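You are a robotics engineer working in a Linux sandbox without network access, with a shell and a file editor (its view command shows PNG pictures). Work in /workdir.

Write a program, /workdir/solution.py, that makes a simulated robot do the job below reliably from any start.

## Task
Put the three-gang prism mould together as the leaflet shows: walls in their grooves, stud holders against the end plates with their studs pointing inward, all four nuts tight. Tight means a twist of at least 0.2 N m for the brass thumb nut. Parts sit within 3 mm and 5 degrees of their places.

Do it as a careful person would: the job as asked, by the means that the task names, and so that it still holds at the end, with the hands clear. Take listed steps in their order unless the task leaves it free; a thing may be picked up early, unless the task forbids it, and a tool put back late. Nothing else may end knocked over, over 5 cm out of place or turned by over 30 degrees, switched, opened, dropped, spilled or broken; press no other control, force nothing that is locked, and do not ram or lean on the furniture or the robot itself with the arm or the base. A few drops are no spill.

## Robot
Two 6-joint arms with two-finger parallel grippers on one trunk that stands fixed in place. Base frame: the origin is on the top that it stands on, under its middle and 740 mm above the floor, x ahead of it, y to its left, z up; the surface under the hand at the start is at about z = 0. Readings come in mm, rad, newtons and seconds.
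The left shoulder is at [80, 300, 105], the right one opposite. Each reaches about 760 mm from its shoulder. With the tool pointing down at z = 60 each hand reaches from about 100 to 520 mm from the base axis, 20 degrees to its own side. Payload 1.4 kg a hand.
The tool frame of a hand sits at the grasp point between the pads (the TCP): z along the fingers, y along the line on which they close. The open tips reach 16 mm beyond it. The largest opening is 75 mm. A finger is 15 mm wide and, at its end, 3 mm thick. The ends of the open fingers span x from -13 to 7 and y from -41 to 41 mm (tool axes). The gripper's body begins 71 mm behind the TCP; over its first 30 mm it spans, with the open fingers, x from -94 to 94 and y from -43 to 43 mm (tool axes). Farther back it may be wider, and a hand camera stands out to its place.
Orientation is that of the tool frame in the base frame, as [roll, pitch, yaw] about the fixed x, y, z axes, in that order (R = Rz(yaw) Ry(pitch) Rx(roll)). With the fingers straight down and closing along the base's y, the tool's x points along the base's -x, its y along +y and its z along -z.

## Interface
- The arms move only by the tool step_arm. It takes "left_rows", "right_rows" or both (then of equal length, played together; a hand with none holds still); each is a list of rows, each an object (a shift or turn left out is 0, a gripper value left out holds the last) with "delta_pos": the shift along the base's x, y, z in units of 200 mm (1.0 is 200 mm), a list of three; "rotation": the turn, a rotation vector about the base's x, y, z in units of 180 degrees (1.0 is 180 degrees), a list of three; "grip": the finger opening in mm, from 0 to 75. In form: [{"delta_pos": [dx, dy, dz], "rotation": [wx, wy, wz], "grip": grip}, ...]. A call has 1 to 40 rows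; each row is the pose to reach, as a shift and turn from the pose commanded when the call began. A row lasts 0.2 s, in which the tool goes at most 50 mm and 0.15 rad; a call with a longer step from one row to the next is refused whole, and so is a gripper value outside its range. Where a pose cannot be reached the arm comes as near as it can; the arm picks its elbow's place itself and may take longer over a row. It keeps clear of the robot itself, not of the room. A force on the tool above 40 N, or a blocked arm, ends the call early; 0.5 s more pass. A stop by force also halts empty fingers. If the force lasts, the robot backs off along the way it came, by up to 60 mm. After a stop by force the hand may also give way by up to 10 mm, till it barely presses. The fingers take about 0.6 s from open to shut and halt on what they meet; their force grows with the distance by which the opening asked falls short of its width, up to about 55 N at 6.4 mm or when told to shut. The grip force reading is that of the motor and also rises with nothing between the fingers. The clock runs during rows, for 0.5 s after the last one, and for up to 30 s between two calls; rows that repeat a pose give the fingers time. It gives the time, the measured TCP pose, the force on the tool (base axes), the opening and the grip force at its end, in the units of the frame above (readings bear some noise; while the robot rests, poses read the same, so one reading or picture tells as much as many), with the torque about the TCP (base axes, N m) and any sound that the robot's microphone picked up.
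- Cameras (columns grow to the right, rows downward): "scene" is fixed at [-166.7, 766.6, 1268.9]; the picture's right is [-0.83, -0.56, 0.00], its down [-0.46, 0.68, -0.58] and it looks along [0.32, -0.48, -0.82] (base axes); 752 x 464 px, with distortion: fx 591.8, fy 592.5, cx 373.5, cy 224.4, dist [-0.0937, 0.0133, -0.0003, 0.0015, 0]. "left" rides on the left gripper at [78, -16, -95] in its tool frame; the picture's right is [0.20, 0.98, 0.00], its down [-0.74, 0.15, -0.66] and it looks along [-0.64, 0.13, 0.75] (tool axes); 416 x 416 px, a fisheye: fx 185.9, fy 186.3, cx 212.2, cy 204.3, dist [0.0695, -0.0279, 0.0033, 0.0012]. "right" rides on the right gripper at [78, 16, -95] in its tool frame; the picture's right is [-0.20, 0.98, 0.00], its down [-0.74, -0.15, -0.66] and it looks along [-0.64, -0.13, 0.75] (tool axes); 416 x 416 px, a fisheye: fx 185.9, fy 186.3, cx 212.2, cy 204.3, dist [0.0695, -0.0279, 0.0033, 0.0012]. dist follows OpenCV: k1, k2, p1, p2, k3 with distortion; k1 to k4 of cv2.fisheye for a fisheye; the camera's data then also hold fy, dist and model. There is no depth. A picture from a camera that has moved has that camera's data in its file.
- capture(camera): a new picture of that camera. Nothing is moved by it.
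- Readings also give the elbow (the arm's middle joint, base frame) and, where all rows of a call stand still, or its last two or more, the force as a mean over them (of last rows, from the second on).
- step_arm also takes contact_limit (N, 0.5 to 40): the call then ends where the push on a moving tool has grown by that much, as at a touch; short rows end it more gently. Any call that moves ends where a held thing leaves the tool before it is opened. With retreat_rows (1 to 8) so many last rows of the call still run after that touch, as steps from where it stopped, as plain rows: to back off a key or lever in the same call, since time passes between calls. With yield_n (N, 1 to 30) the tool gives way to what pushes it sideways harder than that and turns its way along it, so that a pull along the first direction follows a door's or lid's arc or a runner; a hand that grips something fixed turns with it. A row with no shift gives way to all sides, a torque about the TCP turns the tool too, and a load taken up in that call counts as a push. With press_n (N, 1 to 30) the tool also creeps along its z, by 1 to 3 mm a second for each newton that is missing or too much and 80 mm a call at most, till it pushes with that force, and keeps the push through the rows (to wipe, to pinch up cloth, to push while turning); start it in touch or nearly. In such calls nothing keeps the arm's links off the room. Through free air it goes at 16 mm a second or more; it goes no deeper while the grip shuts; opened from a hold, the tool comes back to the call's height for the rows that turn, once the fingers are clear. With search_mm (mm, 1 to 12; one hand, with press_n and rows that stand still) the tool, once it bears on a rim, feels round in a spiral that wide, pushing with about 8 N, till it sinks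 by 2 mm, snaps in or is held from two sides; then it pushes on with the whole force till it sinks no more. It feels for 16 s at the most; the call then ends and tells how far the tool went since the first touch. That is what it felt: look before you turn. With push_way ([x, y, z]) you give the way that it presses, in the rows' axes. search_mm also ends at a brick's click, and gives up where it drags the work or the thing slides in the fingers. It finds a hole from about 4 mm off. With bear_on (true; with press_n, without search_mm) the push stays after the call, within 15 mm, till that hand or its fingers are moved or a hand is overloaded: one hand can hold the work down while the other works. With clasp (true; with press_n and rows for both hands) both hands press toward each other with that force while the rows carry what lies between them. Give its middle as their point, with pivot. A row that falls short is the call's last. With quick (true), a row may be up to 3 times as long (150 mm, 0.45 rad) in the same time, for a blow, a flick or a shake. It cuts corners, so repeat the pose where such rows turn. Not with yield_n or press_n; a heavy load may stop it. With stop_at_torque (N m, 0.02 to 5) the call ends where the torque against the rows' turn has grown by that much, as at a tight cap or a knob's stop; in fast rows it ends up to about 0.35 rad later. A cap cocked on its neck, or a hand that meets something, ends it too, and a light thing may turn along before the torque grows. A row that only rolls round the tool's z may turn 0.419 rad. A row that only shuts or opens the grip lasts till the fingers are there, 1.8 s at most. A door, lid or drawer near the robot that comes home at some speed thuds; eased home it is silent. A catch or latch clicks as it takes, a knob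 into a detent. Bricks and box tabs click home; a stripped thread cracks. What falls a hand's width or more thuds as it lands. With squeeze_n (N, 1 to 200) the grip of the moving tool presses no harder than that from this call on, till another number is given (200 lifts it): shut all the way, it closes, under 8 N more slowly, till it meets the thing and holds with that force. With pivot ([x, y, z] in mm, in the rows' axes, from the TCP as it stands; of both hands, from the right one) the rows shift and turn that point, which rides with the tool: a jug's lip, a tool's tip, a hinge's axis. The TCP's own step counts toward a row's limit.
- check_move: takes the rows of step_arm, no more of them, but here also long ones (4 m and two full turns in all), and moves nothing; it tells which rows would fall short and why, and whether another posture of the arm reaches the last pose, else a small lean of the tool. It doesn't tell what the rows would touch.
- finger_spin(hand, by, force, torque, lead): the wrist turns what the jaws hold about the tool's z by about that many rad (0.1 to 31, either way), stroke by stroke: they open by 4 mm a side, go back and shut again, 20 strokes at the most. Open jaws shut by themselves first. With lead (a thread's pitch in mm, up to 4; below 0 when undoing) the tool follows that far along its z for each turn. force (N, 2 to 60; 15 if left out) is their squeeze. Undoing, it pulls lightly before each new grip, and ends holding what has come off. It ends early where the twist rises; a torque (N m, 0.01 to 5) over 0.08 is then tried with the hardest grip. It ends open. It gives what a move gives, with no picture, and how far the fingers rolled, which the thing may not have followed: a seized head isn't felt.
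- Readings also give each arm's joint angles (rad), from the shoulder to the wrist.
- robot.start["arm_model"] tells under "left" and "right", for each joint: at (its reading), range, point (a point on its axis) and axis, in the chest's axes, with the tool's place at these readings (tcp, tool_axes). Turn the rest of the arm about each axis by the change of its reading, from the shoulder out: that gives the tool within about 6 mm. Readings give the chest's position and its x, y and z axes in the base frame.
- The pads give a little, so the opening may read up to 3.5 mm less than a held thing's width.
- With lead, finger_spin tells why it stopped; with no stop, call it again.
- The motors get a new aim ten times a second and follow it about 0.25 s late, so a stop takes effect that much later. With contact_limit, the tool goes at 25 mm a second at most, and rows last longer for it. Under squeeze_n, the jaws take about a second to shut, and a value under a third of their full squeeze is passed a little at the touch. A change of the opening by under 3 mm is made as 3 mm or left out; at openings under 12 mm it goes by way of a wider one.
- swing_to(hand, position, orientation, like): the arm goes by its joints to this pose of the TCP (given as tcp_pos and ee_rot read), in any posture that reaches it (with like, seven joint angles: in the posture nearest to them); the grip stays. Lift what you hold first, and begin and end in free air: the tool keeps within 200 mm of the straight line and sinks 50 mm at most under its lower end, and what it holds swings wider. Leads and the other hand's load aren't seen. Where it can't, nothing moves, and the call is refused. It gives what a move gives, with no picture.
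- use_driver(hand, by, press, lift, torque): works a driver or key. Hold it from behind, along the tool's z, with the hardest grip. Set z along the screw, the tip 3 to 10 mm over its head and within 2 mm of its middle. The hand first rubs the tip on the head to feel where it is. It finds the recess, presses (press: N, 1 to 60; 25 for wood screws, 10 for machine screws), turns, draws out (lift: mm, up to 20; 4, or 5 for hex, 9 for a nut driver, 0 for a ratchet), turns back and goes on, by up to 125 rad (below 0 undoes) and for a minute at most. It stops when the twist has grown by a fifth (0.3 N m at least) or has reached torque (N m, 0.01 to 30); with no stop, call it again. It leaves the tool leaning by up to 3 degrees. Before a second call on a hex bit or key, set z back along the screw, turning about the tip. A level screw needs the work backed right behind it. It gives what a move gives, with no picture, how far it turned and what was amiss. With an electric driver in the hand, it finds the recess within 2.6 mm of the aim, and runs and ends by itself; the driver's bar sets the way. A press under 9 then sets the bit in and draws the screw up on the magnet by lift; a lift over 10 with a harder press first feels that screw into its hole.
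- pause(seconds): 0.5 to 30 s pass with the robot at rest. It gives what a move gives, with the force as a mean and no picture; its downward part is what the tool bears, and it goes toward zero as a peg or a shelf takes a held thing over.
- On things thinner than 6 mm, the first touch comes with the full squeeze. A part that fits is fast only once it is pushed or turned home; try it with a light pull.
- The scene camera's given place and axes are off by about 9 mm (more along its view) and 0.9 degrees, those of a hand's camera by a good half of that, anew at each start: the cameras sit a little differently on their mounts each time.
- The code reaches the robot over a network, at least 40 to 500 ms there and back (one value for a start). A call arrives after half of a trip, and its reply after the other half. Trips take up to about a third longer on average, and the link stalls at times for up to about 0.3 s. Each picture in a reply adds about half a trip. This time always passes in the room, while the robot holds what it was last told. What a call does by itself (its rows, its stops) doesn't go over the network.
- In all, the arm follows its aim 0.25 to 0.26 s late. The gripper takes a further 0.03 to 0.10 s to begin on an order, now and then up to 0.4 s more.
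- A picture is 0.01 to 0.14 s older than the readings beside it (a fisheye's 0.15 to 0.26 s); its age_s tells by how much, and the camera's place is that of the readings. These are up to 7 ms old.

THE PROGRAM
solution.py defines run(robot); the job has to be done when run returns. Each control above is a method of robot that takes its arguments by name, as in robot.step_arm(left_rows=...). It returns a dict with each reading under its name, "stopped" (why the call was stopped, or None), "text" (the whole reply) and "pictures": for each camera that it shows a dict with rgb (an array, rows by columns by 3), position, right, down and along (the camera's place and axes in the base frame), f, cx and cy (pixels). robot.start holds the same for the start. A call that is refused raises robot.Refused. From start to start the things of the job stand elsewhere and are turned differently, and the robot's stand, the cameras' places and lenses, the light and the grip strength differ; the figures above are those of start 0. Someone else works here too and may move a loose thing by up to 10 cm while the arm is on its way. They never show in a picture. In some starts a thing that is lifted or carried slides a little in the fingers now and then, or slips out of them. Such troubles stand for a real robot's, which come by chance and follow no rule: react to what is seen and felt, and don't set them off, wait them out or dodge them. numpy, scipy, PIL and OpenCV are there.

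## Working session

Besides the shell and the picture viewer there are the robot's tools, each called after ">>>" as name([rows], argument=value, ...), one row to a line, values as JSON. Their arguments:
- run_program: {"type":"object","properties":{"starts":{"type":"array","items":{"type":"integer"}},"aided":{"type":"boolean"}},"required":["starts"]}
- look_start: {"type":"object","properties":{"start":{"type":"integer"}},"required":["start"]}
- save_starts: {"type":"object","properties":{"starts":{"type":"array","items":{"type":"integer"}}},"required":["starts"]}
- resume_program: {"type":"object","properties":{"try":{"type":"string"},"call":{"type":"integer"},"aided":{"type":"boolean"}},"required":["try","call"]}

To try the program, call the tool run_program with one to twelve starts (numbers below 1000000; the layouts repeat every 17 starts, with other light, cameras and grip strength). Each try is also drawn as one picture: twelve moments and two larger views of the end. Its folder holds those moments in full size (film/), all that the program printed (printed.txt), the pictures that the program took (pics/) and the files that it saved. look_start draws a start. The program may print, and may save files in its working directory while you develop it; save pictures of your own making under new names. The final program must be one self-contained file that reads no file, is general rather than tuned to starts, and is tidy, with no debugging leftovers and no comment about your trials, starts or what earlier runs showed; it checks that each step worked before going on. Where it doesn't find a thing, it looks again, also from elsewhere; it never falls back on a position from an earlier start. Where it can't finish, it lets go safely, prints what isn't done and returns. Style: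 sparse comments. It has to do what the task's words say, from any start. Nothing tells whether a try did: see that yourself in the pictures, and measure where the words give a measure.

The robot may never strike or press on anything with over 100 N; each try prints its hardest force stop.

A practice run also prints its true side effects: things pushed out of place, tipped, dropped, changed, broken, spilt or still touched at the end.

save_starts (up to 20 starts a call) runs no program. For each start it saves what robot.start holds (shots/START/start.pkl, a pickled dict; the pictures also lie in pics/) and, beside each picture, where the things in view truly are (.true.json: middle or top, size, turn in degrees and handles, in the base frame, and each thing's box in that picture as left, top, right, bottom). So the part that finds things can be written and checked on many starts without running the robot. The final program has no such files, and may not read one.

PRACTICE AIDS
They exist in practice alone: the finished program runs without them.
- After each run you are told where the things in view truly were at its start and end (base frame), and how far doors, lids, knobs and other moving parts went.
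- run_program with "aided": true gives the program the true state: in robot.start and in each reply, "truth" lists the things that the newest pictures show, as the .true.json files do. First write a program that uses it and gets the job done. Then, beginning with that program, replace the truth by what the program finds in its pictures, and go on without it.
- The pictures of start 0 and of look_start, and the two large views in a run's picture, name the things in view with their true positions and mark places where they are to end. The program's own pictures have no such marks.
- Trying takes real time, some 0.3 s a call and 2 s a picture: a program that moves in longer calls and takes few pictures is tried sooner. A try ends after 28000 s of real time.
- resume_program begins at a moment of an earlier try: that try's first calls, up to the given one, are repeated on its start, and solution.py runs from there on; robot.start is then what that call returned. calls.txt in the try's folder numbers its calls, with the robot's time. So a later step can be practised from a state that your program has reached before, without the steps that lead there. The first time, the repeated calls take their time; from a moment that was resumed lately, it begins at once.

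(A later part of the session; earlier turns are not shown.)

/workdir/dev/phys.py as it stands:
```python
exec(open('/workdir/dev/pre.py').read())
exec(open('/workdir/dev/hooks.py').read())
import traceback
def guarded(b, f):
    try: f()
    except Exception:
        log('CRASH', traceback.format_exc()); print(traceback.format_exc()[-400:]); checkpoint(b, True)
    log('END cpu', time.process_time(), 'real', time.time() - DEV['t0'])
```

```bash
cd /workdir; sed -n 2005,2112p solution.py; sed -n 2400,2545p solution.py
```

```text
        base = self.sight_mould(arm, view, base, slack)
        d = gap(seat, inv(base) @ arm.pose() @ arm.held)
        return base, d

    def come_over(self, arm, seat, start):
        """Carries the held part to a pose over its seat, and gives the base plate as the arm sees it there."""
        for _ in range(3):
            self.travel(arm, arm.hover(shifted(self.base.pose @ start @ inv(arm.held), -6 * Z), 6), 150)
            base, d = self.offset(arm, start)
            if np.linalg.norm(d[:2]) < 12 and np.abs(d[3:]).max() < 4 * DEG:
                break
        tool = seat[None] @ inv(arm.held)
        room = room_for(hand_balls(arm.name, arm.width), self.base.pose @ tool, self.obstacles(arm.part))[0]
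        if room < -1.5 or arm.solve(base @ tool)[1][0] < 0:
            raise Blocked("the %s cannot be set in as it is held" % KINDS[arm.part.kind].name)
        return base

    def line_up(self, arm, seat, height):
        """Brings the held part just over the mouth of its seat, each time from the same side of every joint's friction."""
        base = self.come_over(arm, seat, shifted(seat, Z * (height + 18)))
        J = arm.chain.jacobian(arm.q)
        side = np.array([1, np.sign(J[2, 1]), np.sign(J[2, 2]), -np.sign(J[2, 2]) * np.sign(J[3:, 2] @ J[3:, 3]),
                         -np.sign(J[:2, 0] @ J[:2, 4]), -np.sign(J[5, 0] * J[5, 5])])
        lag = -side * arm.drag(arm.q)
        for attempt in range(5):
            goal = arm.posture(base @ shifted(seat, Z * (height + (3.5 if attempt else 10))) @ inv(arm.held))
            stroke = side * (2 * arm.drag(goal) + 0.013)
            arm.play([arm.aim_for(goal) + lag + stroke * t for t in (1, 1, 0.6, 0.3, 0.1, 0, 0)])
            base, d = self.offset(arm, seat, base, 0.5)
            if d[2] > height + 1.5 or not attempt:
                lag = np.clip(arm.aim - arm.aim_for(arm.q), -0.08, 0.08)
            aside = np.linalg.norm(d[:2]) + 80 * abs(d[5]) * (arm.part.kind != "nut")
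            if aside < 1.2 and d[2] < height + 7 and np.abs(d[3:5]).max() < 0.012:
                break
        return base, d

    def dip(self, arm, seat):
        """Dips the held holder edgewise into its bay and turns it square, which centres it between the walls."""
        stage = lambda angle, z: seat @ frame((0, 9 * abs(angle), z), Z * angle)
        angles = np.array([55, -55, 45, -45, 35, -35]) * DEG
        tools = np.array([self.base.pose @ stage(angle, 30) for angle in angles]) @ inv(arm.held)
        costs = hold_costs(arm, tools, self.obstacles(arm.part), 30, arm.width) - 5 * np.abs(angles)
        if costs.min() == np.inf:
            raise Blocked("there is no room to turn a stud holder over its bay")
        angle = angles[np.argmin(costs)]
        base = self.come_over(arm, seat, stage(angle, HEIGHT + 18))
        for _ in range(3):
            self.reach(arm, base @ stage(angle, HEIGHT + 5) @ inv(arm.held), tries=2)
            base, d = self.offset(arm, stage(angle, HEIGHT + 5), base, 0.5)
            if np.linalg.norm(d[:2]) < 2.5:
                break
        self.reach(arm, base @ stage(angle, HEIGHT - 11) @ inv(arm.held), 40, tries=2)
        arm.follow([base @ stage(a, HEIGHT - 11) @ inv(arm.held) for a in np.linspace(angle, 0, 8)], 100)
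        return base, np.r_[0, 0, HEIGHT - 11, 0, 0, 0]

    def wiggle(self, arm, radius=4.5, turns=3, grow=1.0):
        """Presses the held part lightly on what is under it while it goes round in a ring that grows or shrinks, and yaws to and fro."""
        t = np.r_[np.zeros(3), np.linspace(0, 1, 11 * turns), 1]
        size = np.where(t % 1 > 0, 0.75 + grow * (t - 0.5) / 2, 0)
        phase = 2 * np.pi * turns * t
        d = size[:, None] * np.c_[radius * np.cos(phase), radius * np.sin(phase), np.zeros((len(t), 3)), 0.016 * np.sin(1.4 * phase)]
        arm.press([arm.chain.inverse(nudged(arm.chain.forward(arm.aim), row))[0] for row in d], 1.5)

    def insert(self, arm, seat):
        """Lowers the held part all the way into a seat; gives the base plate as the arm sees it, and the part's offset."""
        K, holder = KINDS[arm.part.kind], arm.part.kind == "holder"
        for _ in range(4):
            base, d = self.dip(arm, seat) if holder else self.line_up(arm, seat, K.depth)
            for _ in range(4):
                self.wiggle(arm, grow=-1.5 if holder else 1)
                before, (base, d) = min(d[2], K.depth), self.offset(arm, seat, base)
                stalled, lean = d[2] > before - 2, np.abs(d[3:5]).max() / (2 if holder else 1)
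                astray = np.linalg.norm(d[:2]) > (12 if holder else 4.5)
                if d[2] < (5.5 if stalled else 2.5) and lean < 2.5 * DEG and not astray:
                    return base, d
                if stalled or astray or lean > 3.5 * DEG:
                    break
                self.reach(arm, base @ shifted(seat, Z * (d[2] + 2)) @ inv(arm.held), tries=1)
            self.lift(arm, K.depth + 18 - d[2], 50)
        raise Trouble("the %s does not go in" % K.name)

    def let_go(self, arm, pose, seat=None, spare=10, clear=5):
        part, held, away = arm.part, arm.held, way_out(arm.part.kind, arm.pose() @ arm.held, arm.pose(), clear)
        part.pose, part.seat = pose, seat
        arm.take(None, None)
        if on_end(part.kind, pose):
            self.reach(arm, shifted(pose, Z * (arm.pose() @ held - pose)[2, 3]) @ inv(held), tries=2)
            arm.grip(np.minimum(arm.width + np.array([-3, 0, 3, 10, 30]), 75))
            self.reach(arm, shifted(arm.pose(), away), 40, tries=1)
        else:
            arm.grip(arm.width + spare)
            self.lift(arm, away[2])

    def set_down(self, arm, pose):
        """Stands the held part at a place, unless a look shows that this is not free."""
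        part = arm.part
        self.travel(arm, arm.hover(shifted(pose, 15 * Z) @ inv(arm.held), 7), 150)
        view = self.look(arm)
        self.sight_held(arm, view)
        same = self.review(view, pose[:3, 3])
        if not same or room_for(part_balls(part.kind, 0), shifted(pose, Z)[None], self.obstacles(part), False)[0] < 0.5:
            raise Blocked("the place for the %s is not free" % KINDS[part.kind].name)
        self.reach(arm, shifted(pose, 6 * Z) @ inv(arm.held), tries=2)
        arm.press([arm.aim] * 9, 3)
        T = arm.pose() @ arm.held
        self.let_go(arm, nudged(pose, gap(pose, T) * (1, 1, 0, 0, 0, 1)))
        part.doubtful = part.kind == "nut" and (pose[2, 2] < 0.99 or self.setbacks > 0)


    # ------------------------------------------------------------ nuts

    def arc(self, arm, nut, tool, axis, span):
        """Commands that screw the tool clockwise about an upright axis, as far as there is room, and the lead that friction asks for."""
        turns = np.linspace(0, span, int(span / 0.36) + 2)
        tools = np.array([shifted(turned(tool, axis, -Z * turn), -Z * turn / (2 * np.pi)) for turn in turns])
        path, room = arm.solve(tools)
        free = (room > 0.06) & (room_for(hand_balls(arm.name, 26), tools, self.obstacles(nut, *self.mould())) > 0)
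        path = path[:max(2, np.argmin(np.r_[free[1:], False]) + 1)]
        return path, 0.8 * FRICTION * np.sign(np.gradient(path, axis=0))

    def start_thread(self, arm, seat):
        """Sets the held nut on its stud and turns it until a light pull shows that the thread has caught."""
        nut, depth = arm.part, KINDS["nut"].depth
        for attempt in range(4):
            base, d = self.line_up(arm, seat, depth)
            self.wiggle(arm, 2.5, 2)
            base, d = self.offset(arm, seat, base)
            if d[2] < 1.5:
                self.lift(arm, 26 - d[2], 50)
                raise Trouble("a thumb nut is upside down")
            if np.linalg.norm(d[:2]) < 3 and d[2] < depth + 1 + attempt and np.abs(d[3:5]).max() < 5 * DEG:
                path, lead = self.arc(arm, nut, shifted(arm.pose(), -1.3 * Z), apply(arm.pose() @ arm.held, middle_of("nut")), 3.1)
                arm.play(np.vstack([path + lead, path[-1]]), quick=True)
                low, rest = arm.pose()[2, 3], arm.aim
                up = arm.solve(shifted(arm.pose(), 6 * Z))[0]
                arm.play([up + FRICTION * np.sign(up - arm.q)] * 2)
                if arm.pose()[2, 3] - low < 3:
                    arm.play([rest] * 2)
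                    self.let_go(arm, self.base.pose @ seat, seat, 16)
                    return
            self.lift(arm, 18, 50)
        raise Trouble("a thumb nut does not catch its thread")

    def nut_height(self, arm, nut, base):
        """The base plate as the arm sees it, and how far a nut on its stud is over the clamp bar."""
        view = self.look(arm)
        base = self.sight_mould(arm, view, base, without=nut)
        T = shifted(base @ nut.seat, 3 * Z)
        fit = Fit([view], [(nut.shape, T)], prior((0.3, 0.3, 3), 0), T[:3, 3], seek=4)
        if fit.support < 0.45:
            self.lose(nut)
            raise Trouble("a thumb nut is not on its stud")
        return base, fit.nudge[2] + 3

    def twist(self, arm, axis):
        """The torque (N m) that the hand meets about an upright axis."""
        return arm.reply[arm.name + "_torque"][2] + np.cross(arm.pose()[:3, 3] - axis, arm.force)[2] / 1000

    def snug(self, arm, axis):
        """Turns a nut in small steps with a hard grip; True if it takes the wanted torque."""
        arm.grip(0)
        tool, aim, angle, twists = arm.pose(), arm.aim - arm.q, 0.0, [0.0]
        while angle < 0.5 and twists[-1] < TIGHT:
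            angle += 0.04 + 0.06 * ramp(twists[-1], 0.35, 0.1)
            arm.play([arm.solve(turned(tool, axis, -Z * angle))[0] + aim] * 2)
            twists.append(self.twist(arm, axis))
        return max(twists) > FIRM and sorted(twists)[-2] > 0.7 * FIRM

    def tighten(self, nut, down=False):
        """Runs a nut down stroke by stroke, unless it is down, and makes it tight."""
        K = KINDS["nut"]
        spans, starts = self.strokes(nut, nut.pose)
        worth = np.where(spans < 0.5, -np.inf, spans - K.costs + self.setbacks * self.rng.random(spans.shape))
        a, g = np.unravel_index(np.argmax(worth), spans.shape)
        arm, span, tool = self.arms[a], spans[a, g], inv(self.base.pose) @ starts[a, g] @ K.grasps[g]
        if span < 0.5:
            raise Trouble("a thumb nut is out of reach")
        arm.grip(44, 20)
        self.travel(arm, arm.hover(shifted(self.base.pose @ tool, 28 * Z), 8))
        base, height = self.nut_height(arm, nut, None)
        for stroke in range(int(60 / span) + 4):
            if stroke % 5 == 0 or down:
                self.reach(arm, shifted(base @ tool, Z * max(height, 0)), tries=2)
                base, height = self.nut_height(arm, nut, base)
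            axis, start = (base @ nut.seat)[:3, 3], shifted(base @ tool, Z * max(height, 0))
            if down and height < 2.5:
                self.reach(arm, start, tries=2)
                nut.fast = self.snug(arm, axis)
                arm.grip(44, 20)
                if nut.fast:
                    self.lift(arm, 36)
                    return
                self.reach(arm, start, 200, tries=1)
            path, lead = self.arc(arm, nut, start, axis, span)
            arm.play(arm.aim, 0)
            if not 22 < arm.width < 27:
                raise Trouble("the fingers missed a thumb nut")
            down = not arm.play(np.vstack([(path + lead)[1:], (path + lead)[-1]]), quick=True, stop_at_torque=0.15)
            done = np.argmin(np.abs(path - arm.q).sum(1))
            arm.play(np.vstack([arm.aim, arm.aim, (path - lead)[done::-1]]), 44, quick=True)
            height -= span / (2 * np.pi) * done / (len(path) - 1)
        raise Trouble("a thumb nut does not get tight")

    # ------------------------------------------------------------ the order of work, and what is done about troubles

    def occupant(self, kind, seat):
        return next((p for p in self.parts if p.kind == kind and p.seat is not None and
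                     np.linalg.norm(apply(p.seat, middle_of(kind)) - apply(seat, middle_of(kind))) < 5), None)

    def filled(self, kind, seat):
        part = self.occupant(kind, seat)
        return part is not None and (part.fast or kind not in ("holder", "nut"))

    def carry(self, part, arm, g, goal, final):
        K = KINDS[part.kind]
        goal = inv(self.base.pose) @ goal if final else goal
        self.pick(arm, part, K.grasps[g], K.widths[g])
        if arm.part and final:
            self.place(arm, goal, K.grasps[g])
        elif arm.part:
            self.set_down(arm, goal)

    def advance(self, kind, seat, down=False):
        """Makes one move towards filling a seat."""
        part = self.occupant(kind, seat)
        if part:
            return self.tighten(part, down) if kind == "nut" else self.set_up(part)
        seat = seat @ LOOSE_HOLDER if kind == "holder" else seat
        for attempt in range(3):
            if attempt:
                self.parts, self.ghosts = [p for p in self.parts if p.kind not in KINDS or p.seat is not None], []
                self.survey([])
            for nut in [p for p in self.parts if p.kind == kind and p.doubtful]:
                self.examine(nut)
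            if self.hints:
                return self.search()
            if any(self.sunk(p) for p in self.parts if p.kind == kind):
                self.audit()
            move = self.plan(kind, seat)
            tow = not move and self.plan_tow(kind)
            if move or tow:
                break
        else:
            raise Stuck("there is no %s in sight that can be brought to its place" % KINDS[kind].name)
        if tow:
            self.tow(*tow)
        else:
            self.carry(*move)
        if self.hints:
            self.search()

    def rise(self, arm):
        """Lifts a hand out of wherever it is, and leaves behind a part that is held fast there."""
        if arm.part and arm.width < 3:
```

```bash
cd /workdir; sed -n 1,18p solution.py; sed -n 358,660p solution.py
```

```text
"""Puts the three-gang prism mould together.

The arms are calibrated on the base plate, the bench is surveyed with the hand cameras, and each part is then picked,
lined up and set in by fitting its edges to close pictures. The order is end plates, walls, stud holders, bars, nuts.
"""
from functools import cached_property, lru_cache
from itertools import islice, product

import cv2
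import numpy as np
from scipy.spatial import ConvexHull, cKDTree
from scipy.spatial.transform import Rotation

X, Y, Z = np.eye(3)
DEG = np.pi / 180


# ---------------------------------------------------------------- geometry

# ---------------------------------------------------------------- pictures and edge fitting

def sample(image, uv):
    flat = uv.reshape(-1, 2).astype(np.float32)
    pad = -len(flat) % 512
    grid = np.concatenate([flat, np.zeros((pad, 2), np.float32)]).reshape(-1, 512, 2)
    values = cv2.remap(image, grid, None, cv2.INTER_LINEAR, borderMode=cv2.BORDER_REPLICATE)
    return values.reshape((-1,) + image.shape[2:])[:len(flat)].reshape(uv.shape[:-1] + image.shape[2:])


class View:
    """A hand camera's picture with its fisheye lens, its pose and a mask of the pixels that show the room."""

    def __init__(self, picture, pose):
        self.rgb, self.pose = np.asarray(picture["rgb"]), pose
        self.focal = np.array([picture["f"], picture["fy"]])
        self.centre = np.array([picture["cx"], picture["cy"]])
        self.dist = np.array(picture["dist"], float)
        v, u = np.indices(self.rgb.shape[:2])
        self.mask = np.zeros(v.shape, np.uint8)
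        self.mask[3:-3, 3:-3] = 1
        self.mask &= np.hypot(u - self.centre[0], v - self.centre[1]) < 1.13 * self.focal[0]
        self.clear, self.open, self.hand = self.mask, self.mask, []

    def project(self, P):
        """Pixels of points given in the camera's frame."""
        x, y, z, k = P[..., 0], P[..., 1], P[..., 2], self.dist
        r = np.hypot(x, y) + 1e-9
        angle = np.minimum(np.arctan2(r, z), 1.6)
        t = angle * angle
        scale = angle * (1 + t * (k[0] + t * (k[1] + t * (k[2] + t * k[3])))) / r
        return np.stack([x * scale, y * scale], -1) * self.focal + self.centre

    def pixels(self, points):
        return self.project(apply(inv(self.pose), points))

    def rays(self, uv):
        """Unit directions, in the camera's frame, of pixels."""
        uv = np.asarray(uv, float)
        guess = (uv - self.centre) / self.focal
        for _ in range(8):
            r = np.linalg.norm(guess, axis=-1, keepdims=True) + 1e-9
            ray = np.concatenate([guess * np.sin(r) / r, np.cos(r)], -1)
            guess = guess + (uv - self.project(100 * ray)) / self.focal
        return unit(ray)

    def shows(self, uv, mask):
        h, w = mask.shape
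        u, v = np.rint(uv[..., 0]).astype(int), np.rint(uv[..., 1]).astype(int)
        return mask[np.clip(v, 0, h - 1), np.clip(u, 0, w - 1)] > 0

    def sees(self, points):
        """Which points lie in the picture and not behind the hand."""
        P = apply(inv(self.pose), points)
        uv = self.project(P)
        seen = self.shows(uv, self.mask) & (P[:, 2] > 0)
        for planes in self.hand:
            doubt = np.flatnonzero(seen & ~self.shows(uv, self.clear))
            rate = P[doubt] @ planes[:, :3].T
            t = (1.2 - planes[:, 3]) / np.where(np.abs(rate) < 1e-9, 1e-9, rate)
            enter, leave = np.where(rate < 0, t, 0).max(1), np.where(rate < 0, 1, t).min(1)
            seen[doubt] = enter > np.minimum(leave, 1)
        return seen

    @lru_cache(4)
    def image(self):
        return self.rgb.astype(np.float32)

    @cached_property
    def ridges(self):
        """Thinned edges as vectors at twice their angle."""
        image = cv2.GaussianBlur(self.image(), (0, 0), 0.8)
        gx, gy = [steps(cv2.Sobel(image, -1, dx, 1 - dx, scale=1 / 8), image) for dx in (1, 0)]
        xx, xy, yy = np.sum(gx * gx, -1), np.sum(gx * gy, -1), np.sum(gy * gy, -1)
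        level = cv2.blur(image.mean(-1), (9, 9)) / 100 + 0.2
        strength, angle = np.sqrt(np.hypot(xx - yy, 2 * xy) / level), np.arctan2(2 * xy, xx - yy)
        grid = np.stack(np.meshgrid(*[np.arange(n, dtype=np.float32) for n in strength.shape[::-1]]), -1)
        across = np.stack([np.cos(angle / 2), np.sin(angle / 2)], -1)
        ridge = np.maximum(*[cv2.remap(strength, grid + s * across, None, cv2.INTER_LINEAR) for s in (-1, 1)]) <= strength
        return ((clearness(strength) * ridge * self.mask)[..., None] * np.stack([np.cos(angle), np.sin(angle)], -1)).astype(np.float16)

    @lru_cache(16)
    def field(self, blur):
        return cv2.GaussianBlur(self.ridges.astype(np.float32), (0, 0), blur) * (2.5 * blur)

    @cached_property
    def tints(self):
        r, g, b = np.moveaxis(np.log(cv2.GaussianBlur(self.image(), (0, 0), 0.8) + 6), -1, 0)
        lit = self.mask > 0
        warm, yellow = r - b, g - 0.46 * r - 0.54 * b
        warm, yellow = warm - np.percentile(warm[lit], 15), yellow - np.median(yellow[lit])
        grey, top = ramp(warm, 0.48, 0.22) * ramp(warm, -0.4, -0.2), np.median(np.r_[warm[lit & (warm > 0.3)], 0.6])
        tints = dict(steel=grey, blue=ramp(warm, -0.2, -0.45), brass=ramp(yellow, 0.09, 0.2) * ramp(warm, 0.3, 0.5),
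                     wood=ramp(warm - top, 0.03, 0.2), white=grey * ramp(g - np.median(g[lit]), 0.15, 0.45))
        return {material: np.rint(255 * tint).astype(np.uint8) for material, tint in tints.items()}

    @lru_cache(8)
    def colour(self, material):
        """From 0 to 1, how well each pixel shows this material."""
        return self.tints[material] / np.float32(255)

    def match(self, blur, uv, normal):
        """How well the picture shows edges with these normals at these pixels: about 1 on a clear edge."""
        found, a, b = sample(self.field(blur), uv), normal[..., 0], normal[..., 1]
        return np.minimum(found[..., 0] * (a * a - b * b) + found[..., 1] * 2 * a * b, 1)


def steps(change, colour):
    """A change of colour, weighted so that a change of tint counts more than one of light."""
    light = change.mean(-1, keepdims=True)
    return np.concatenate([light, 1.15 * (change - light * colour / (colour.mean(-1, keepdims=True) + 5))], -1)


def clearness(strength):
    return strength ** 2 / (strength ** 2 + 4.0 ** 2)


class Edges:
    """The edges of some parts as a view should show them, and the steps in colour found across them."""
    STEP = 0.5

    def __init__(self, view, parts, others, pivot):
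        eye = view.pose[:3, 3]
        columns = []
        for shape, T in parts:
            P, tangent, tags, weight = shape.edges_from(apply(inv(T), eye))
            columns.append((apply(T, P), tangent @ T[:3, :3].T, tags, weight))
        P, tangent, tags, weight = [np.concatenate(c) for c in zip(*columns)]
        keep = view.sees(P)
        for shape, T in list(parts) + list(others):
            if len(shape.boxes):
                keep[keep] = ~blocked(apply(inv(T), P[keep]), apply(inv(T), eye), shape.boxes)
        P, tangent, tags = P[keep], tangent[keep], tags[keep]
        uv = view.pixels(P)
        slope = np.stack([view.pixels(P + 0.01 * e) - uv for e in (X, Y, Z)], -1) / 0.01
        along = np.einsum("nij,nj->ni", slope, tangent)
        stretch = np.linalg.norm(along, axis=1)
        along = unit(along)
        normal = along[:, ::-1] * (1, -1)
        self.view, self.uv, self.normal, self.stretch = view, uv, normal, stretch
        self.motion = np.concatenate([slope, np.cross((P - pivot)[:, None], slope)], -1)
        self.jacobian = np.einsum("ni,nij->nj", normal, self.motion)
        self.offsets = np.arange(-5, 5.01, self.STEP)
        if not len(P):
            self.strength = np.zeros((0, len(self.offsets)))
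            self.weight = np.zeros(0)
            return
        line = uv[:, None] + self.offsets[:, None] * normal[:, None]
        spread = np.clip(stretch, 0.7, 1.5)[:, None, None] * along[:, None]
        spread[tags == "hole"] *= 0.5
        profile = sum(sample(view.image(), line + s * spread) for s in (-1, 0, 1)) / 3
        profile = cv2.GaussianBlur(profile, (7, 1), 1.0)
        change = steps(np.gradient(profile, self.STEP, axis=1), profile)
        level = np.sqrt(profile.mean(-1).mean(-1, keepdims=True) / 100 + 0.2)
        self.strength = np.linalg.norm(change, axis=-1) / level * view.shows(line, view.mask)
        self.weight = weight[keep] * np.clip(stretch * 1.2, 0.05, 1) * self.apart()

    def apart(self):
        """Low for samples that run too close beside another edge to be told from it."""
        _, near = cKDTree(self.uv).query(self.uv, [k + 1 for k in range(min(14, len(self.uv)))])
        d = self.uv[near] - self.uv[:, None]
        across = np.abs(np.sum(d * self.normal[:, None], -1))
        beside = np.sum(d * d, -1) - across ** 2 < (2.2 * np.maximum(self.stretch, 0.5)[:, None]) ** 2
        beside &= (np.abs(np.sum(self.normal[near] * self.normal[:, None], -1)) > 0.8) & (across > 0.45)
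        nearest = np.where(beside, across, 9).min(1)
        return np.clip((nearest - 1.5) / 2.5, 0.1, 1)

    def peaks(self, count=4):
        """Offsets and strengths of the strongest steps across each sample."""
        s = self.strength
        mid, left, right = s[:, 1:-1], s[:, :-2], s[:, 2:]
        height = np.where((mid >= left) & (mid > right) & (left > 0) & (right > 0), mid, 0)
        place = self.offsets[1:-1] + self.STEP * 0.5 * (left - right) / np.minimum(left - 2 * mid + right, -1e-6)
        best = np.argsort(-height, 1)[:, :count]
        return np.take_along_axis(place, best, 1), np.take_along_axis(height, best, 1)


def search(edges, spread, rng):
    """Distinct nudges from a normal prior, best first, that lay the edges on those of their pictures."""
    n = spread.shape[1]
    total = sum(e.weight.sum() for e in edges)
    picks = [(e, rng.choice(len(e.uv), 1 + int(160 * e.weight.sum() / total), p=e.weight / e.weight.sum())) for e in edges if len(e.uv)]
    J = np.concatenate([e.jacobian[i] for e, i in picks]) @ spread
    metric = J.T @ J / len(J)

    def score(tries, blur):
        found = [e.view.match(blur, e.uv[i] + (tries @ (e.motion[i] @ spread).reshape(-1, n).T).reshape(len(tries), -1, 2), e.normal[i])
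                 for e, i in picks]
        return np.concatenate(found, 1).mean(1) - 0.005 * np.sum(tries * tries, 1)

    size = np.sqrt(np.trace(metric))
    blurs = [b for b in (6.0, 3.5, 2.0) if b < size / 2.2] + [1.2, 1.2, 1.2]
    kept = rng.normal(size=(int(np.clip(150 * size, 400, 2500)), n)) * 1.2
    kept = kept[np.argsort(-score(kept, blurs[0]))[:40]]
    for blur, count in zip(blurs, np.geomspace(36, 12, len(blurs)).astype(int)):
        stride = np.linalg.cholesky(np.linalg.inv(metric * n / (1.3 * blur) ** 2 + 3 * np.eye(n)))
        tries = kept[:, None] + (rng.normal(size=(len(kept), 24, n)) * np.linspace(0, 1.5, 24)[:, None]) @ stride.T
        scores = score(tries.reshape(-1, n), blur).reshape(len(kept), -1)
        kept = tries[np.arange(len(kept)), scores.argmax(1)][np.argsort(-scores.max(1))[:count]]
    distinct = []
    for u in kept:
        if all((u - v) @ metric @ (u - v) > 1.0 for v in distinct):
            distinct.append(u)
    return [spread @ u for u in distinct]


class Fit:
    """Moves parts as one body, within a prior given as a 6 x n square root of a covariance, onto a picture's edges."""

    def __init__(self, views, parts, spread, pivot, others=(), seek=3):
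        self.pivot, self.spread = np.array(pivot, float), spread
        self.look = lambda: [Edges(v, [(s, self.moved(T)) for s, T in parts], others, self.pivot + self.nudge[:3]) for v in views]
        self.nudge = np.zeros(6)
        self.support = self.seen = 0.0
        self.merit = -1.0
        self.info = np.zeros((6, 6))
        self.edges = self.look()
        if sum(len(e.uv) for e in self.edges) < 8:
            return
        best = dict(vars(self))
        for self.nudge in search(self.edges, spread, np.random.default_rng(0))[:seek] if seek else [self.nudge]:
            if self.settle() and self.merit > best["merit"]:
                best = dict(vars(self))
            if best["support"] > 0.9:
                break
        vars(self).update(best)

    def settle(self):
        for widths in ((1.6, 1.3, 1.1), (1.0, 0.8, 0.7)):
            self.edges = self.look()
            if sum(len(e.uv) for e in self.edges) < 8:
                return False
            self.refine(widths)
        return True

    def moved(self, T):
        centre = frame(self.pivot)
        return nudged(centre, self.nudge) @ inv(centre) @ T

    def refine(self, widths):
        edges = [e for e in self.edges if len(e.uv)]
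        J = np.concatenate([e.jacobian for e in edges])
        weight = np.concatenate([e.weight for e in edges])
        place, height = [np.concatenate(c) for c in zip(*[e.peaks() for e in edges])]
        rows, step = np.arange(len(J)), np.zeros(6)
        A = J @ self.spread
        now = np.linalg.lstsq(self.spread, self.nudge, rcond=None)[0]
        for width in np.repeat(widths, 2):
            miss = place - (J @ step)[:, None]
            trust = clearness(height) / (1 + (miss / width) ** 2) ** 2
            best = np.argmax(trust * (0.5 + height / (height.max(1, keepdims=True) + 1e-6)), 1)
            w = weight * trust[rows, best] / 0.8 ** 2
            u = np.linalg.solve(A.T @ (w[:, None] * A) + np.eye(len(now)), A.T @ (w * place[rows, best]) - now)
            step = self.spread @ u
        self.nudge = np.r_[self.nudge[:3] + step[:3], rotvec(rot(step[3:]) @ rot(self.nudge[3:]))]
        self.info = J.T @ (w[:, None] * J)
        miss, height = miss[rows, best], height[rows, best]
        hit = (np.abs(miss) < 1.0) * np.clip(height / 2.0 - 0.5, 0, 1)
        self.seen = weight.sum()
        self.support = weight @ hit / self.seen
        self.merit = weight @ (hit * clearness(height) * (1 - miss ** 2 / 2)) / self.seen - 0.005 * np.sum((now + u) ** 2)


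def prior(shift, turn):
    """Independent standard deviations in mm and degrees, each one number or three."""
    sigma = np.r_[np.ones(3) * shift, np.ones(3) * turn * DEG]
    return np.diag(sigma)[:, sigma > 0]


def about(spread, pivot, other):
    """A prior about one pivot as one about another."""
    return np.vstack([spread[:3] + np.cross(spread[3:].T, np.subtract(other, pivot)).T, spread[3:]])


def joined(*spreads):
    """The prior of the sum of independent nudges."""
    values, vectors = np.linalg.eigh(sum(s @ s.T for s in spreads))
    return (vectors * np.sqrt(np.maximum(values, 0)))[:, values > 1e-10]


def mask_hand(view, mount, opening):
    """Takes the hand's own fingers and body out of the view's mask, and notes how far off they are."""
    hulls = [finger_points(h, side, opening) for h in FINGER_HULLS for side in (-1, 1)] + [np.array(RAIL, float)]
    hulls.append(np.array([(x, y, z) for x in (-75, -12) for y in (-30, 30) for z in (-90, -200)], float))
    hidden = np.zeros_like(view.mask)
    for corners in hulls:
        corners = apply(inv(mount), corners)
        t = np.linspace(0, 1, 4)[:, None, None, None]
        uv = view.project((corners[:, None] * t + corners * (1 - t)).reshape(-1, 3))
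        cv2.fillConvexPoly(hidden, cv2.convexHull(np.rint(uv).astype(np.int32)), 1)
        view.hand.append(ConvexHull(corners).equations)
    view.clear = view.mask & (1 - cv2.dilate(hidden, cv2.getStructuringElement(cv2.MORPH_ELLIPSE, (7, 7))))


# ---------------------------------------------------------------- looking for parts all over a picture

COLOURS = dict(base="steel", end="steel", wall="steel", holder="brass", nut="brass", bar="blue", rack="wood", leaflet="white")
COUNTS = dict(rack=1, end=2, wall=4, holder=6, bar=2, nut=4)
# Turns about its x (degrees) in which a part can lie on a flat top, the usual one first.
RESTS = dict(base=(0,), rack=(0,), leaflet=(60,), end=(0, 90, -90), wall=(0, 90), bar=(0, 90), holder=(0, 90, -48), nut=(0, 90, 135))
```

```bash
cd /workdir; grep -n "views\b" solution.py | sed -n 1,80p; sed -n 1254,1312p solution.py; sed -n 1050,1098p solution.py
```

```text
568:    def __init__(self, views, parts, spread, pivot, others=(), seek=3):
570:        self.look = lambda: [Edges(v, [(s, self.moved(T)) for s, T in parts], others, self.pivot + self.nudge[:3]) for v in views]
1279:        self.sightings, self.views = [], []
1432:        self.views.append(view)
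1455:        for view, (arm, _, tool, _) in zip(self.views, self.sightings):
1539:        self.parts, self.sightings, self.views = [self.base], [], []
1547:        for view in self.views:
1551:                    fits = [Fit([other], [(SHAPES["leaflet"], T)], prior((12, 12, 6), (1, 1, 2)), T[:3, 3]) for other in self.views]
1562:        leaflet, rough = self.find_leaflet(), len(self.views)
1568:        del self.sightings[:rough], self.views[:rough]
1574:    def find_edges(self, views):
1575:        """Notes the bench top's frame and how far it reaches to the sides and the front, from where the views show its colour."""
1579:        for view in views:
1616:    def best_views(self, kind, T, views, count=3):
1618:        worth = [self.shown(v, points, self.leaflet).mean() / np.linalg.norm(v.pose[:3, 3] - T[:3, 3]) for v in views]
1619:        return [views[i] for i in np.argsort(worth)[::-1][:count] if worth[i] >= 0.3 * max(worth)]
1621:    def explore(self, points, views, least):
1624:        shown = [self.covered(view, view.pose[None], points, inner(view.open))[0] for view in views]
1637:                views.append(self.look(arm))
1677:    def weigh(self, kind, T, views, others, lean=1.0):
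1678:        """How well the views bear out a part near this pose, how much of it they show, and its pose."""
1682:        for view in views:
1700:                return max(result, self.weigh(kind, level, views, others), key=lambda entry: entry[0])
1711:    def candidates(self, views, kinds, loose):
1712:        """Unlike poses, the likeliest first, in which these views may show the missing parts."""
1714:        for view, kind in product(views, [kind for kind in kinds if self.missing(kind)]):
1725:    def find_rack(self, views):
1726:        results = [self.weigh(kind, T, self.best_views(kind, T, views), self.scenery())
1727:                   for kind, T in islice(self.candidates(views, ["rack"], False), 8)]
1732:    def detect(self, views, loose=False, fresh=0):
1733:        """Adds the missing parts that these views, or the last so many, show, the plainest first; loose ones may lie in any way."""
1735:        for kind, T in islice(self.candidates(views[-fresh:], KINDS, loose), 20 if fresh else 80):
1736:            shown, lean = self.best_views(kind, T, views), 4.0 if loose or kind == "holder" else 1.0
1759:    def survey(self, views):
1763:            self.find_edges(self.views + views)
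1764:            if not self.explore(self.table(), views, 3.5):
1767:            self.find_rack(views)
1768:        self.detect(views)
1769:        self.detect(views, True)
1778:            views = []
1779:            while self.missing() and len(points) and len(views) < 20 and self.explore(points, views, 0.006 * len(points) + 0.7):
1780:                taken.append(views[-1])
1789:        centre, views, sights = apply(nut.pose, NUT_BODY), [], [Z]
1791:            while len(views) < 3:
1800:                views.append(self.look(arm))
1804:        rows = sum((nut_likeness(view, centre, turns) for view in views), np.zeros((len(turns), 4)))
1807:        merit, _, T = self.weigh("nut", self.rested("nut", T, 14), views, self.scenery(nut))
2608:        self.survey(self.views[:])
# ---------------------------------------------------------------- the bench: what stands where, and how to get about

class Part:
    def __init__(self, kind, pose):
        self.kind, self.pose, self.shape = kind, pose, SHAPES[kind]
        self.seat, self.handled, self.fast = None, False, False
        self.doubtful = kind == "nut"


POSTS = np.array([*MAST] + [box for y in (-300, 300) for box in (
    [(20, y - 45, 0), (110, y + 45, 150)], [(22, y - 102, 0), (98, y + 102, 20)])], float)
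PARTITION = np.array([[(-900, 85, 0), (900, 300, 900)]], float)
ARM_SLACK = prior((2, 2, 1.5), 0.6)


def slab(height):
    return np.array([[(-200, -900, 0), (1000, 900, height)]], float), np.eye(4)


class Bench:
    def __init__(self, robot):
        self.robot = robot
        self.arms = [Arm(robot, "left"), Arm(robot, "right")]
        self.parts = []
        self.base = self.leaflet = self.top = None
        self.sightings, self.views = [], []
        self.fixtures = [(POSTS, np.eye(4))]
        self.unseen = [slab(50)]
        self.hints, self.ghosts = [], []
        self.upset, self.setbacks = False, 0
        self.rng = np.random.default_rng(0)

    def obstacles(self, *skip):
        return self.fixtures + self.unseen + [(p.shape.boxes, p.pose) for p in self.parts if p not in skip]

    def scenery(self, *skip):
        return [(p.shape, p.pose) for p in self.parts if p not in skip]

    def mould(self):
        return [self.base] + [p for p in self.parts if p.seat is not None]

    def look(self, arm):
        """A picture from a hand's camera, with a mask of what the robot leaves open."""
        view = arm.look()
        view.open = view.clear.copy()
        for other in self.arms:
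            if other.part:
                other.part.pose = other.pose() @ other.held
            centres, radii = other.body()
            count = 16 if other is arm else None
            blot(view, view.open, centres[:count], radii[:count])
        return view

    def balls(self, arm):
        balls = hand_balls(arm.name, arm.opening)
        if arm.part:
            held = part_balls(arm.part.kind, 0)
            balls = np.vstack([balls, np.c_[apply(arm.held, held[:, :3]), held[:, 3]]])
        return balls

# ---------------------------------------------------------------- room to move, grasps

def hand_balls(name, opening):
    """Centres and radii of balls that cover the hand, in the tool's frame."""
    levels = [(16.5, -5, 2.3), (11, -10, 3.3), (5, -16, 4.4), (-3, -23, 5.8), (-11, -30, 7.3), (-20, -38, 11), (-30, -46, 15),
              (-40, -55, 19), (-50, -64, 23)]
    finger = [(x, t, z) for z, far, thick in levels for x in np.linspace(far, 6.4, int((6.4 - far) / 7) + 2) for t in (0, thick)]
    balls = [np.c_[finger_points(finger, side, opening), np.zeros(len(finger))] for side in (-1, 1)]
    y = camera_mount(name)[1, 3]
    body = [(x, y, z, 10) for x, z in ((-56, -53), (-68, -53.5), (-82, -58)) for y in range(-30, 31, 12)]
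    body += [(x, y, -74, 18) for x in (-82, -60, -38, -14) for y in (-33, -11, 11, 33)]
    body += [(80, y, -100, 28), (50, 0.7 * y, -115, 18), (20, 0.4 * y, -125, 18)]
    body += [(-44, 0, -110, 42), (-44, 0, -155, 42), (-44, 0, -205, 62)]
    return np.vstack(balls + [body])


def part_balls(kind, radius):
    """Balls of this radius over a part's boxes."""
    grids = [np.stack(np.meshgrid(*[np.linspace(a, b, int((b - a) / 13) + 2) for a, b in box.T]), -1).reshape(-1, 3)
             for box in SHAPES[kind].boxes]
    points = np.vstack(grids)
    return np.c_[points, np.full(len(points), radius)]


def clearance(centres, radii, obstacles, floor=True):
    """For each set of balls in a batch, the least distance (up to 30 mm) to the table and the obstacles."""
    least = np.minimum((centres[..., 2] - radii).min(-1), 30) if floor else np.full(centres.shape[:-2], 30.0)
    flat, radii = centres.reshape(-1, 3), np.broadcast_to(radii, centres.shape[:-1]).ravel()
    owner = np.repeat(np.arange(least.size), centres.shape[-2])
    least = np.array(least).ravel()
    low, high = flat.min(0) - 95, flat.max(0) + 95
    for boxes, T in obstacles:
        corners = apply(T, boxes.mean((0, 1))) + np.outer((-1, 1), np.abs(T[:3, :3]) @ np.ptp(boxes, axis=(0, 1)))
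        if (corners[0] > high).any() or (corners[1] < low).any():
            continue
        local = apply(inv(T), flat)
        outside = np.maximum(boxes[:, 0].min(0) - local, local - boxes[:, 1].max(0)).max(1)
        near = np.flatnonzero(outside - radii < least[owner])
        d = np.maximum(boxes[:, 0] - local[near, None], local[near, None] - boxes[:, 1])
        distance = np.linalg.norm(np.maximum(d, 0), axis=-1) + np.minimum(d.max(-1), 0)
        np.minimum.at(least, owner[near], distance.min(1) - radii[near])
    return least.reshape(centres.shape[:-2])


def room_for(balls, poses, obstacles, floor=True):
    return clearance(apply(poses, balls[:, :3]), balls[:, 3], obstacles, floor)
```

```bash
cd /workdir; cat tmp/chk2.py | cut -c1-260; cat tmp/ends57.py; cat tmp/shut.py; cat tmp/w15.py | cut -c1-200; ls -d runs/*/ckpt | tail -12
```

```text
exec(open('/workdir/dev/phys.py').read())
D = {
112: "B 354 -44 -82|e 367 -138 30 -82;340 50 30 98|w 378 -41 30 -82;329 -48 30 -82;279 -55 30 -82;428 -33 30 98|h 294 24 30 -82;364 -120 30 98;414 -112 30 98;314 -127 30 98|b 367 -138 55 -81;341 50 55 99|n 389 58 68 0;290 43 68 0;318 -145 68 0",
113: "B 400 -50 -93|e 395 -145 30 -93;405 45 30 87|w 475 -53 30 -93;375 -49 30 -93;425 -51 30 -93;325 -46 30 -93|h 454 23 30 -93;404 26 30 -93;354 29 30 -93;347 -124 30 87;447 -129 30 87;397 -126 30 87|b 405 45 55 -92;395 -145 55 87|n 355 48 68 0",
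114: "B 399 -29 -90|e 400 65 30 90;398 -124 30 -91|w 374 -29 30 -91;324 -29 30 89;474 -30 30 -91;424 -30 30 -90|h 348 -105 30 89;450 46 30 -91;349 47 30 -90;448 -106 30 90;400 47 30 -90;399 -105 30 89|b 400 65 55 90;399 -124 55 -90|n 448 -124 68 0",
115: "B 349 -23 -88|e 352 -118 30 -89;346 72 30 92|w 374 -23 30 -88;274 -25 30 -88;324 -24 30 92;424 -21 30 -88|h 347 53 30 -88;297 51 30 -88;301 -101 30 91;352 -99 30 91;401 -98 30 92;397 55 30 -88|b 347 71 55 92;352 -119 55 -88|n 402 -116 68 0",
116: "B 341 -90 -90|e 341 5 30 90;342 -185 30 -90|w 266 -90 30 90;366 -90 30 90;417 -90 30 90;317 -90 30 90|h 290 -14 30 -90;292 -166 30 90;342 -166 30 90;392 -166 30 90;391 -14 30 -90;341 -14 30 -90|b 341 5 55 -89;340 -185 55 -90|n 391 -184 68 0",
117: "B 356 -41 -96|e 366 53 30 84;347 -136 30 -96|w 381 -44 30 -96;431 -49 30 84;332 -39 30 -96;282 -34 30 84|h 413 29 30 -96;364 34 30 -96;314 39 30 -96;300 -113 30 84;399 -123 30 84;349 -117 30 84|b 366 54 55 85;346 -136 55 -95|n 397 -141 68 0",
118: "B 379 -34 -85|e 387 -129 30 -85;371 60 30 95|w 304 -42 30 -85;454 -28 30 -85;354 -37 30 -85;404 -33 30 -85|h 336 -115 30 95;323 37 30 -85;372 41 30 -85;435 -106 30 95;423 46 30 -85;386 -111 30 95|b 371 60 55 96;388 -128 55 -85|n 437 -125 68 0",
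119: "B 385 -34 -96|e 395 60 30 84;376 -128 30 -96|w 311 -26 30 84;361 -31 30 -96;461 -41 30 84;411 -37 30 84|h 393 42 30 -96;344 47 30 -96;328 -104 30 84;378 -110 30 84;444 36 30 -96;429 -115 30 84|b 396 60 55 -95;376 -129 55 85|n 345 65 68 0",
121: "B 366 -28 -95|e 375 66 30 85;357 -122 30 -95|w 391 -30 30 -95;341 -26 30 -95;291 -21 30 -95;441 -34 30 -95|h 373 48 30 -95;323 52 30 -95;309 -99 30 85;359 -104 30 85;409 -108 30 85;423 43 30 -96|b 375 67 55 86;357 -123 55 -95|n 324 71 68 0",
122: "B 385 -78 -84|e 376 16 30 96;396 -173 30 -84|w 460 -71 30 -84;411 -76 30 -84;361 -82 30 -84;311 -87 30 -84|h 378 -3 30 -84;328 -8 30 -84;444 -149 30 96;394 -155 30 96;344 -160 30 96|b 397 -173 55 -84;376 16 55 97|n 325 11 68 0;425 21 68 0",
123: "B 323 -59 -88|e 327 -154 30 -88;320 35 30 92|w 399 -57 30 -88;348 -59 30 -88;299 -60 30 -88;249 -62 30 -88|h 271 15 30 -88;277 -138 30 92;326 -135 30 92;377 -134 30 92|b 326 -155 55 92;321 35 55 -88|n 270 34 68 0;370 37 68 0;277 -156 68 0",
154: "B 401 137 -139|e 473 199 30 41;329 75 30 -140|w 450 80 30 -139;417 118 30 -139;385 156 30 -139;352 194 30 -140|h 310 125 30 40;491 149 30 -139;343 87 30 40;459 187 30 -139;426 224 30 -139;376 50 30 41|b 474 199 55 -139;329 76 55 41|n 505 161 68 0",
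}
PL = dict(e=[(s*95,0,30) for s in (1,-1)], w=[(0,y,30) for y in (-75,-25,25,75)], h=[(s*76,y,30) for s in (1,-1) for y in (-50,0,50)],
          b=[(s*95,0,55) for s in (1,-1)], n=[(s*95,y,68) for s in (1,-1) for y in (-50,50)])
for s, t in D.items():
    g = t.split('|'); bx, by, ba = map(float, g[0].split()[1:]); B = inv(flat_pose(bx, by, 0, ba*DEG)); out = []
    for x in g[1:]:
        k = x[0]; ds, an = [], []
        for r in x[2:].split(';'):
            px, py, pz, a = map(float, r.split()); p = apply(B, np.array((px, py, pz)))
            ds.append(np.linalg.norm(np.array(PL[k]) - p, axis=1).min())
            d = (a - ba + 180) % 360 - 180
            if k in 'eh': an.append(abs((d - (0 if (p[0] > 0) == (k == 'e') else 180) + 180) % 360 - 180))
            elif k != 'n': an.append(abs((d + 90) % 180 - 90))
        out.append('%s x%d %.1fmm %s' % (k, len(ds), max(ds), '%.0fdeg' % max(an) if an else ''))
    print(s, ' | '.join(out))
import cv2, numpy as np, glob, os, sys
S = [112, 113, 114, 115, 116, 117, 118, 119, 121, 122, 123, 154]
tiles, frames = [], []
for s in S:
    d = 'runs/057_start%d' % s
    fs = sorted(glob.glob(d + '/pics/*.png'), key=lambda f: int(os.path.basename(f).split('_')[0]))
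    im = cv2.imread(fs[-1]); im = cv2.resize(im[0:320, 50:370], (380, 380), interpolation=cv2.INTER_CUBIC)
    cv2.putText(im, '%d %s' % (s, os.path.basename(fs[-1])), (4, 18), 0, 0.6, (0, 255, 255), 2); tiles.append(im)
    im = cv2.imread(sorted(glob.glob(d + '/film/*.png'))[-1]); im = cv2.resize(im, (480, 300), interpolation=cv2.INTER_AREA)
    cv2.putText(im, str(s), (4, 18), 0, 0.6, (0, 255, 255), 2); frames.append(im)
cv2.imwrite('tmp/ends.png', np.vstack([np.hstack(tiles[i:i + 4]) for i in (0, 4, 8)]))
cv2.imwrite('tmp/ends2.png', np.vstack([np.hstack(frames[i:i + 3]) for i in (0, 3, 6, 9)]))
import cv2, numpy as np, glob, os
T = dict(left=cv2.imread('runs/056_start110/pics/801_left.png'), right=cv2.imread('runs/056_start106/pics/588_right.png'))
def grad(im):
    g = np.log(cv2.GaussianBlur(im.mean(2).astype(np.float32), (0, 0), 1.5) + 10); return g
hits = []
for d in sorted(glob.glob('runs/05[67]_start*')):
    out = []
    for f in sorted(glob.glob(d + '/pics/*.png'), key=lambda f: int(os.path.basename(f).split('_')[0])):
        side = os.path.basename(f).split('_')[1][:-4]
        if side == 'scene': continue
        r = cv2.matchTemplate(grad(cv2.imread(f))[150:340, 130:290], grad(T[side])[185:300, 170:250], cv2.TM_CCOEFF_NORMED).max()
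        out.append((r, f))
    out.sort(reverse=True); hits += [(r, f) for r, f in out[:3]]
tiles = []
for r, f in hits:
    im = cv2.resize(cv2.imread(f)[150:320, 125:295], (120, 120), interpolation=cv2.INTER_AREA)
    cv2.putText(im, f.split('/')[1][-3:] + ' ' + os.path.basename(f).split('_')[0] + ' %.2f' % r, (1, 11), 0, 0.4, (0, 255, 255), 1); tiles.append(im)
cv2.imwrite('tmp/shut.png', np.vstack([np.hstack(tiles[i:i + 12]) for i in range(0, 72, 12)]))
import sys
exec(open('/workdir/dev/phys.py').read())
runs={}
for d in sorted(glob.glob('/workdir/runs/04[23]_*')+glob.glob('/workdir/runs/036_*')):
    cs=sorted(int(os.path.basename(c)[:-4]) for c in glob.glob(d+'/ckpt/*.pkl'))
    if cs: runs[int(d.split('start')[1])%17]=(os.path.basename(d),cs[0])
for lay in sorted(runs)[int(sys.argv[1])::2]:
    b=offline(Job,*runs[lay]); globals()['log']=lambda *a:0
    out=[]; t=time.process_time()
    for kind in KINDS:
        for seat in seats(kind):
            s=seat@LOOSE_HOLDER if kind=='holder' else seat
            for n in range(5):
                m=b.plan(kind,s)
                if m:
                    part,arm,g,goal,final=m
                    out.append((kind[0].upper() if final else 'r' if KINDS[kind].seating[g] else 'f') + '*' * bool(kind in ('end','wall') and abs((KINDS[kind].grasps[g] @ (0,0,8,1))[0]) > 25))
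                    if final: part.seat=seat; part.pose=b.base.pose@seat; break
                    part.pose=goal
                else:
                    m=b.plan_tow(kind)
                    out.append('t' if m else '!')
                    if m: m[1].pose=m[-1]
                    else: break
        out.append(' ')
    print(lay,runs[lay],''.join(out),'missing',b.missing(),'%.0fs'%(time.process_time()-t),flush=True)
runs/052_start96/ckpt
runs/052_start97/ckpt
runs/052_start98/ckpt
runs/052_start99/ckpt
runs/053_start88/ckpt
runs/053_start90/ckpt
runs/053_start93/ckpt
runs/053_start97/ckpt
runs/058_start114/ckpt
runs/059_start114/ckpt
runs/060_start114/ckpt
runs/062_start88/ckpt
```

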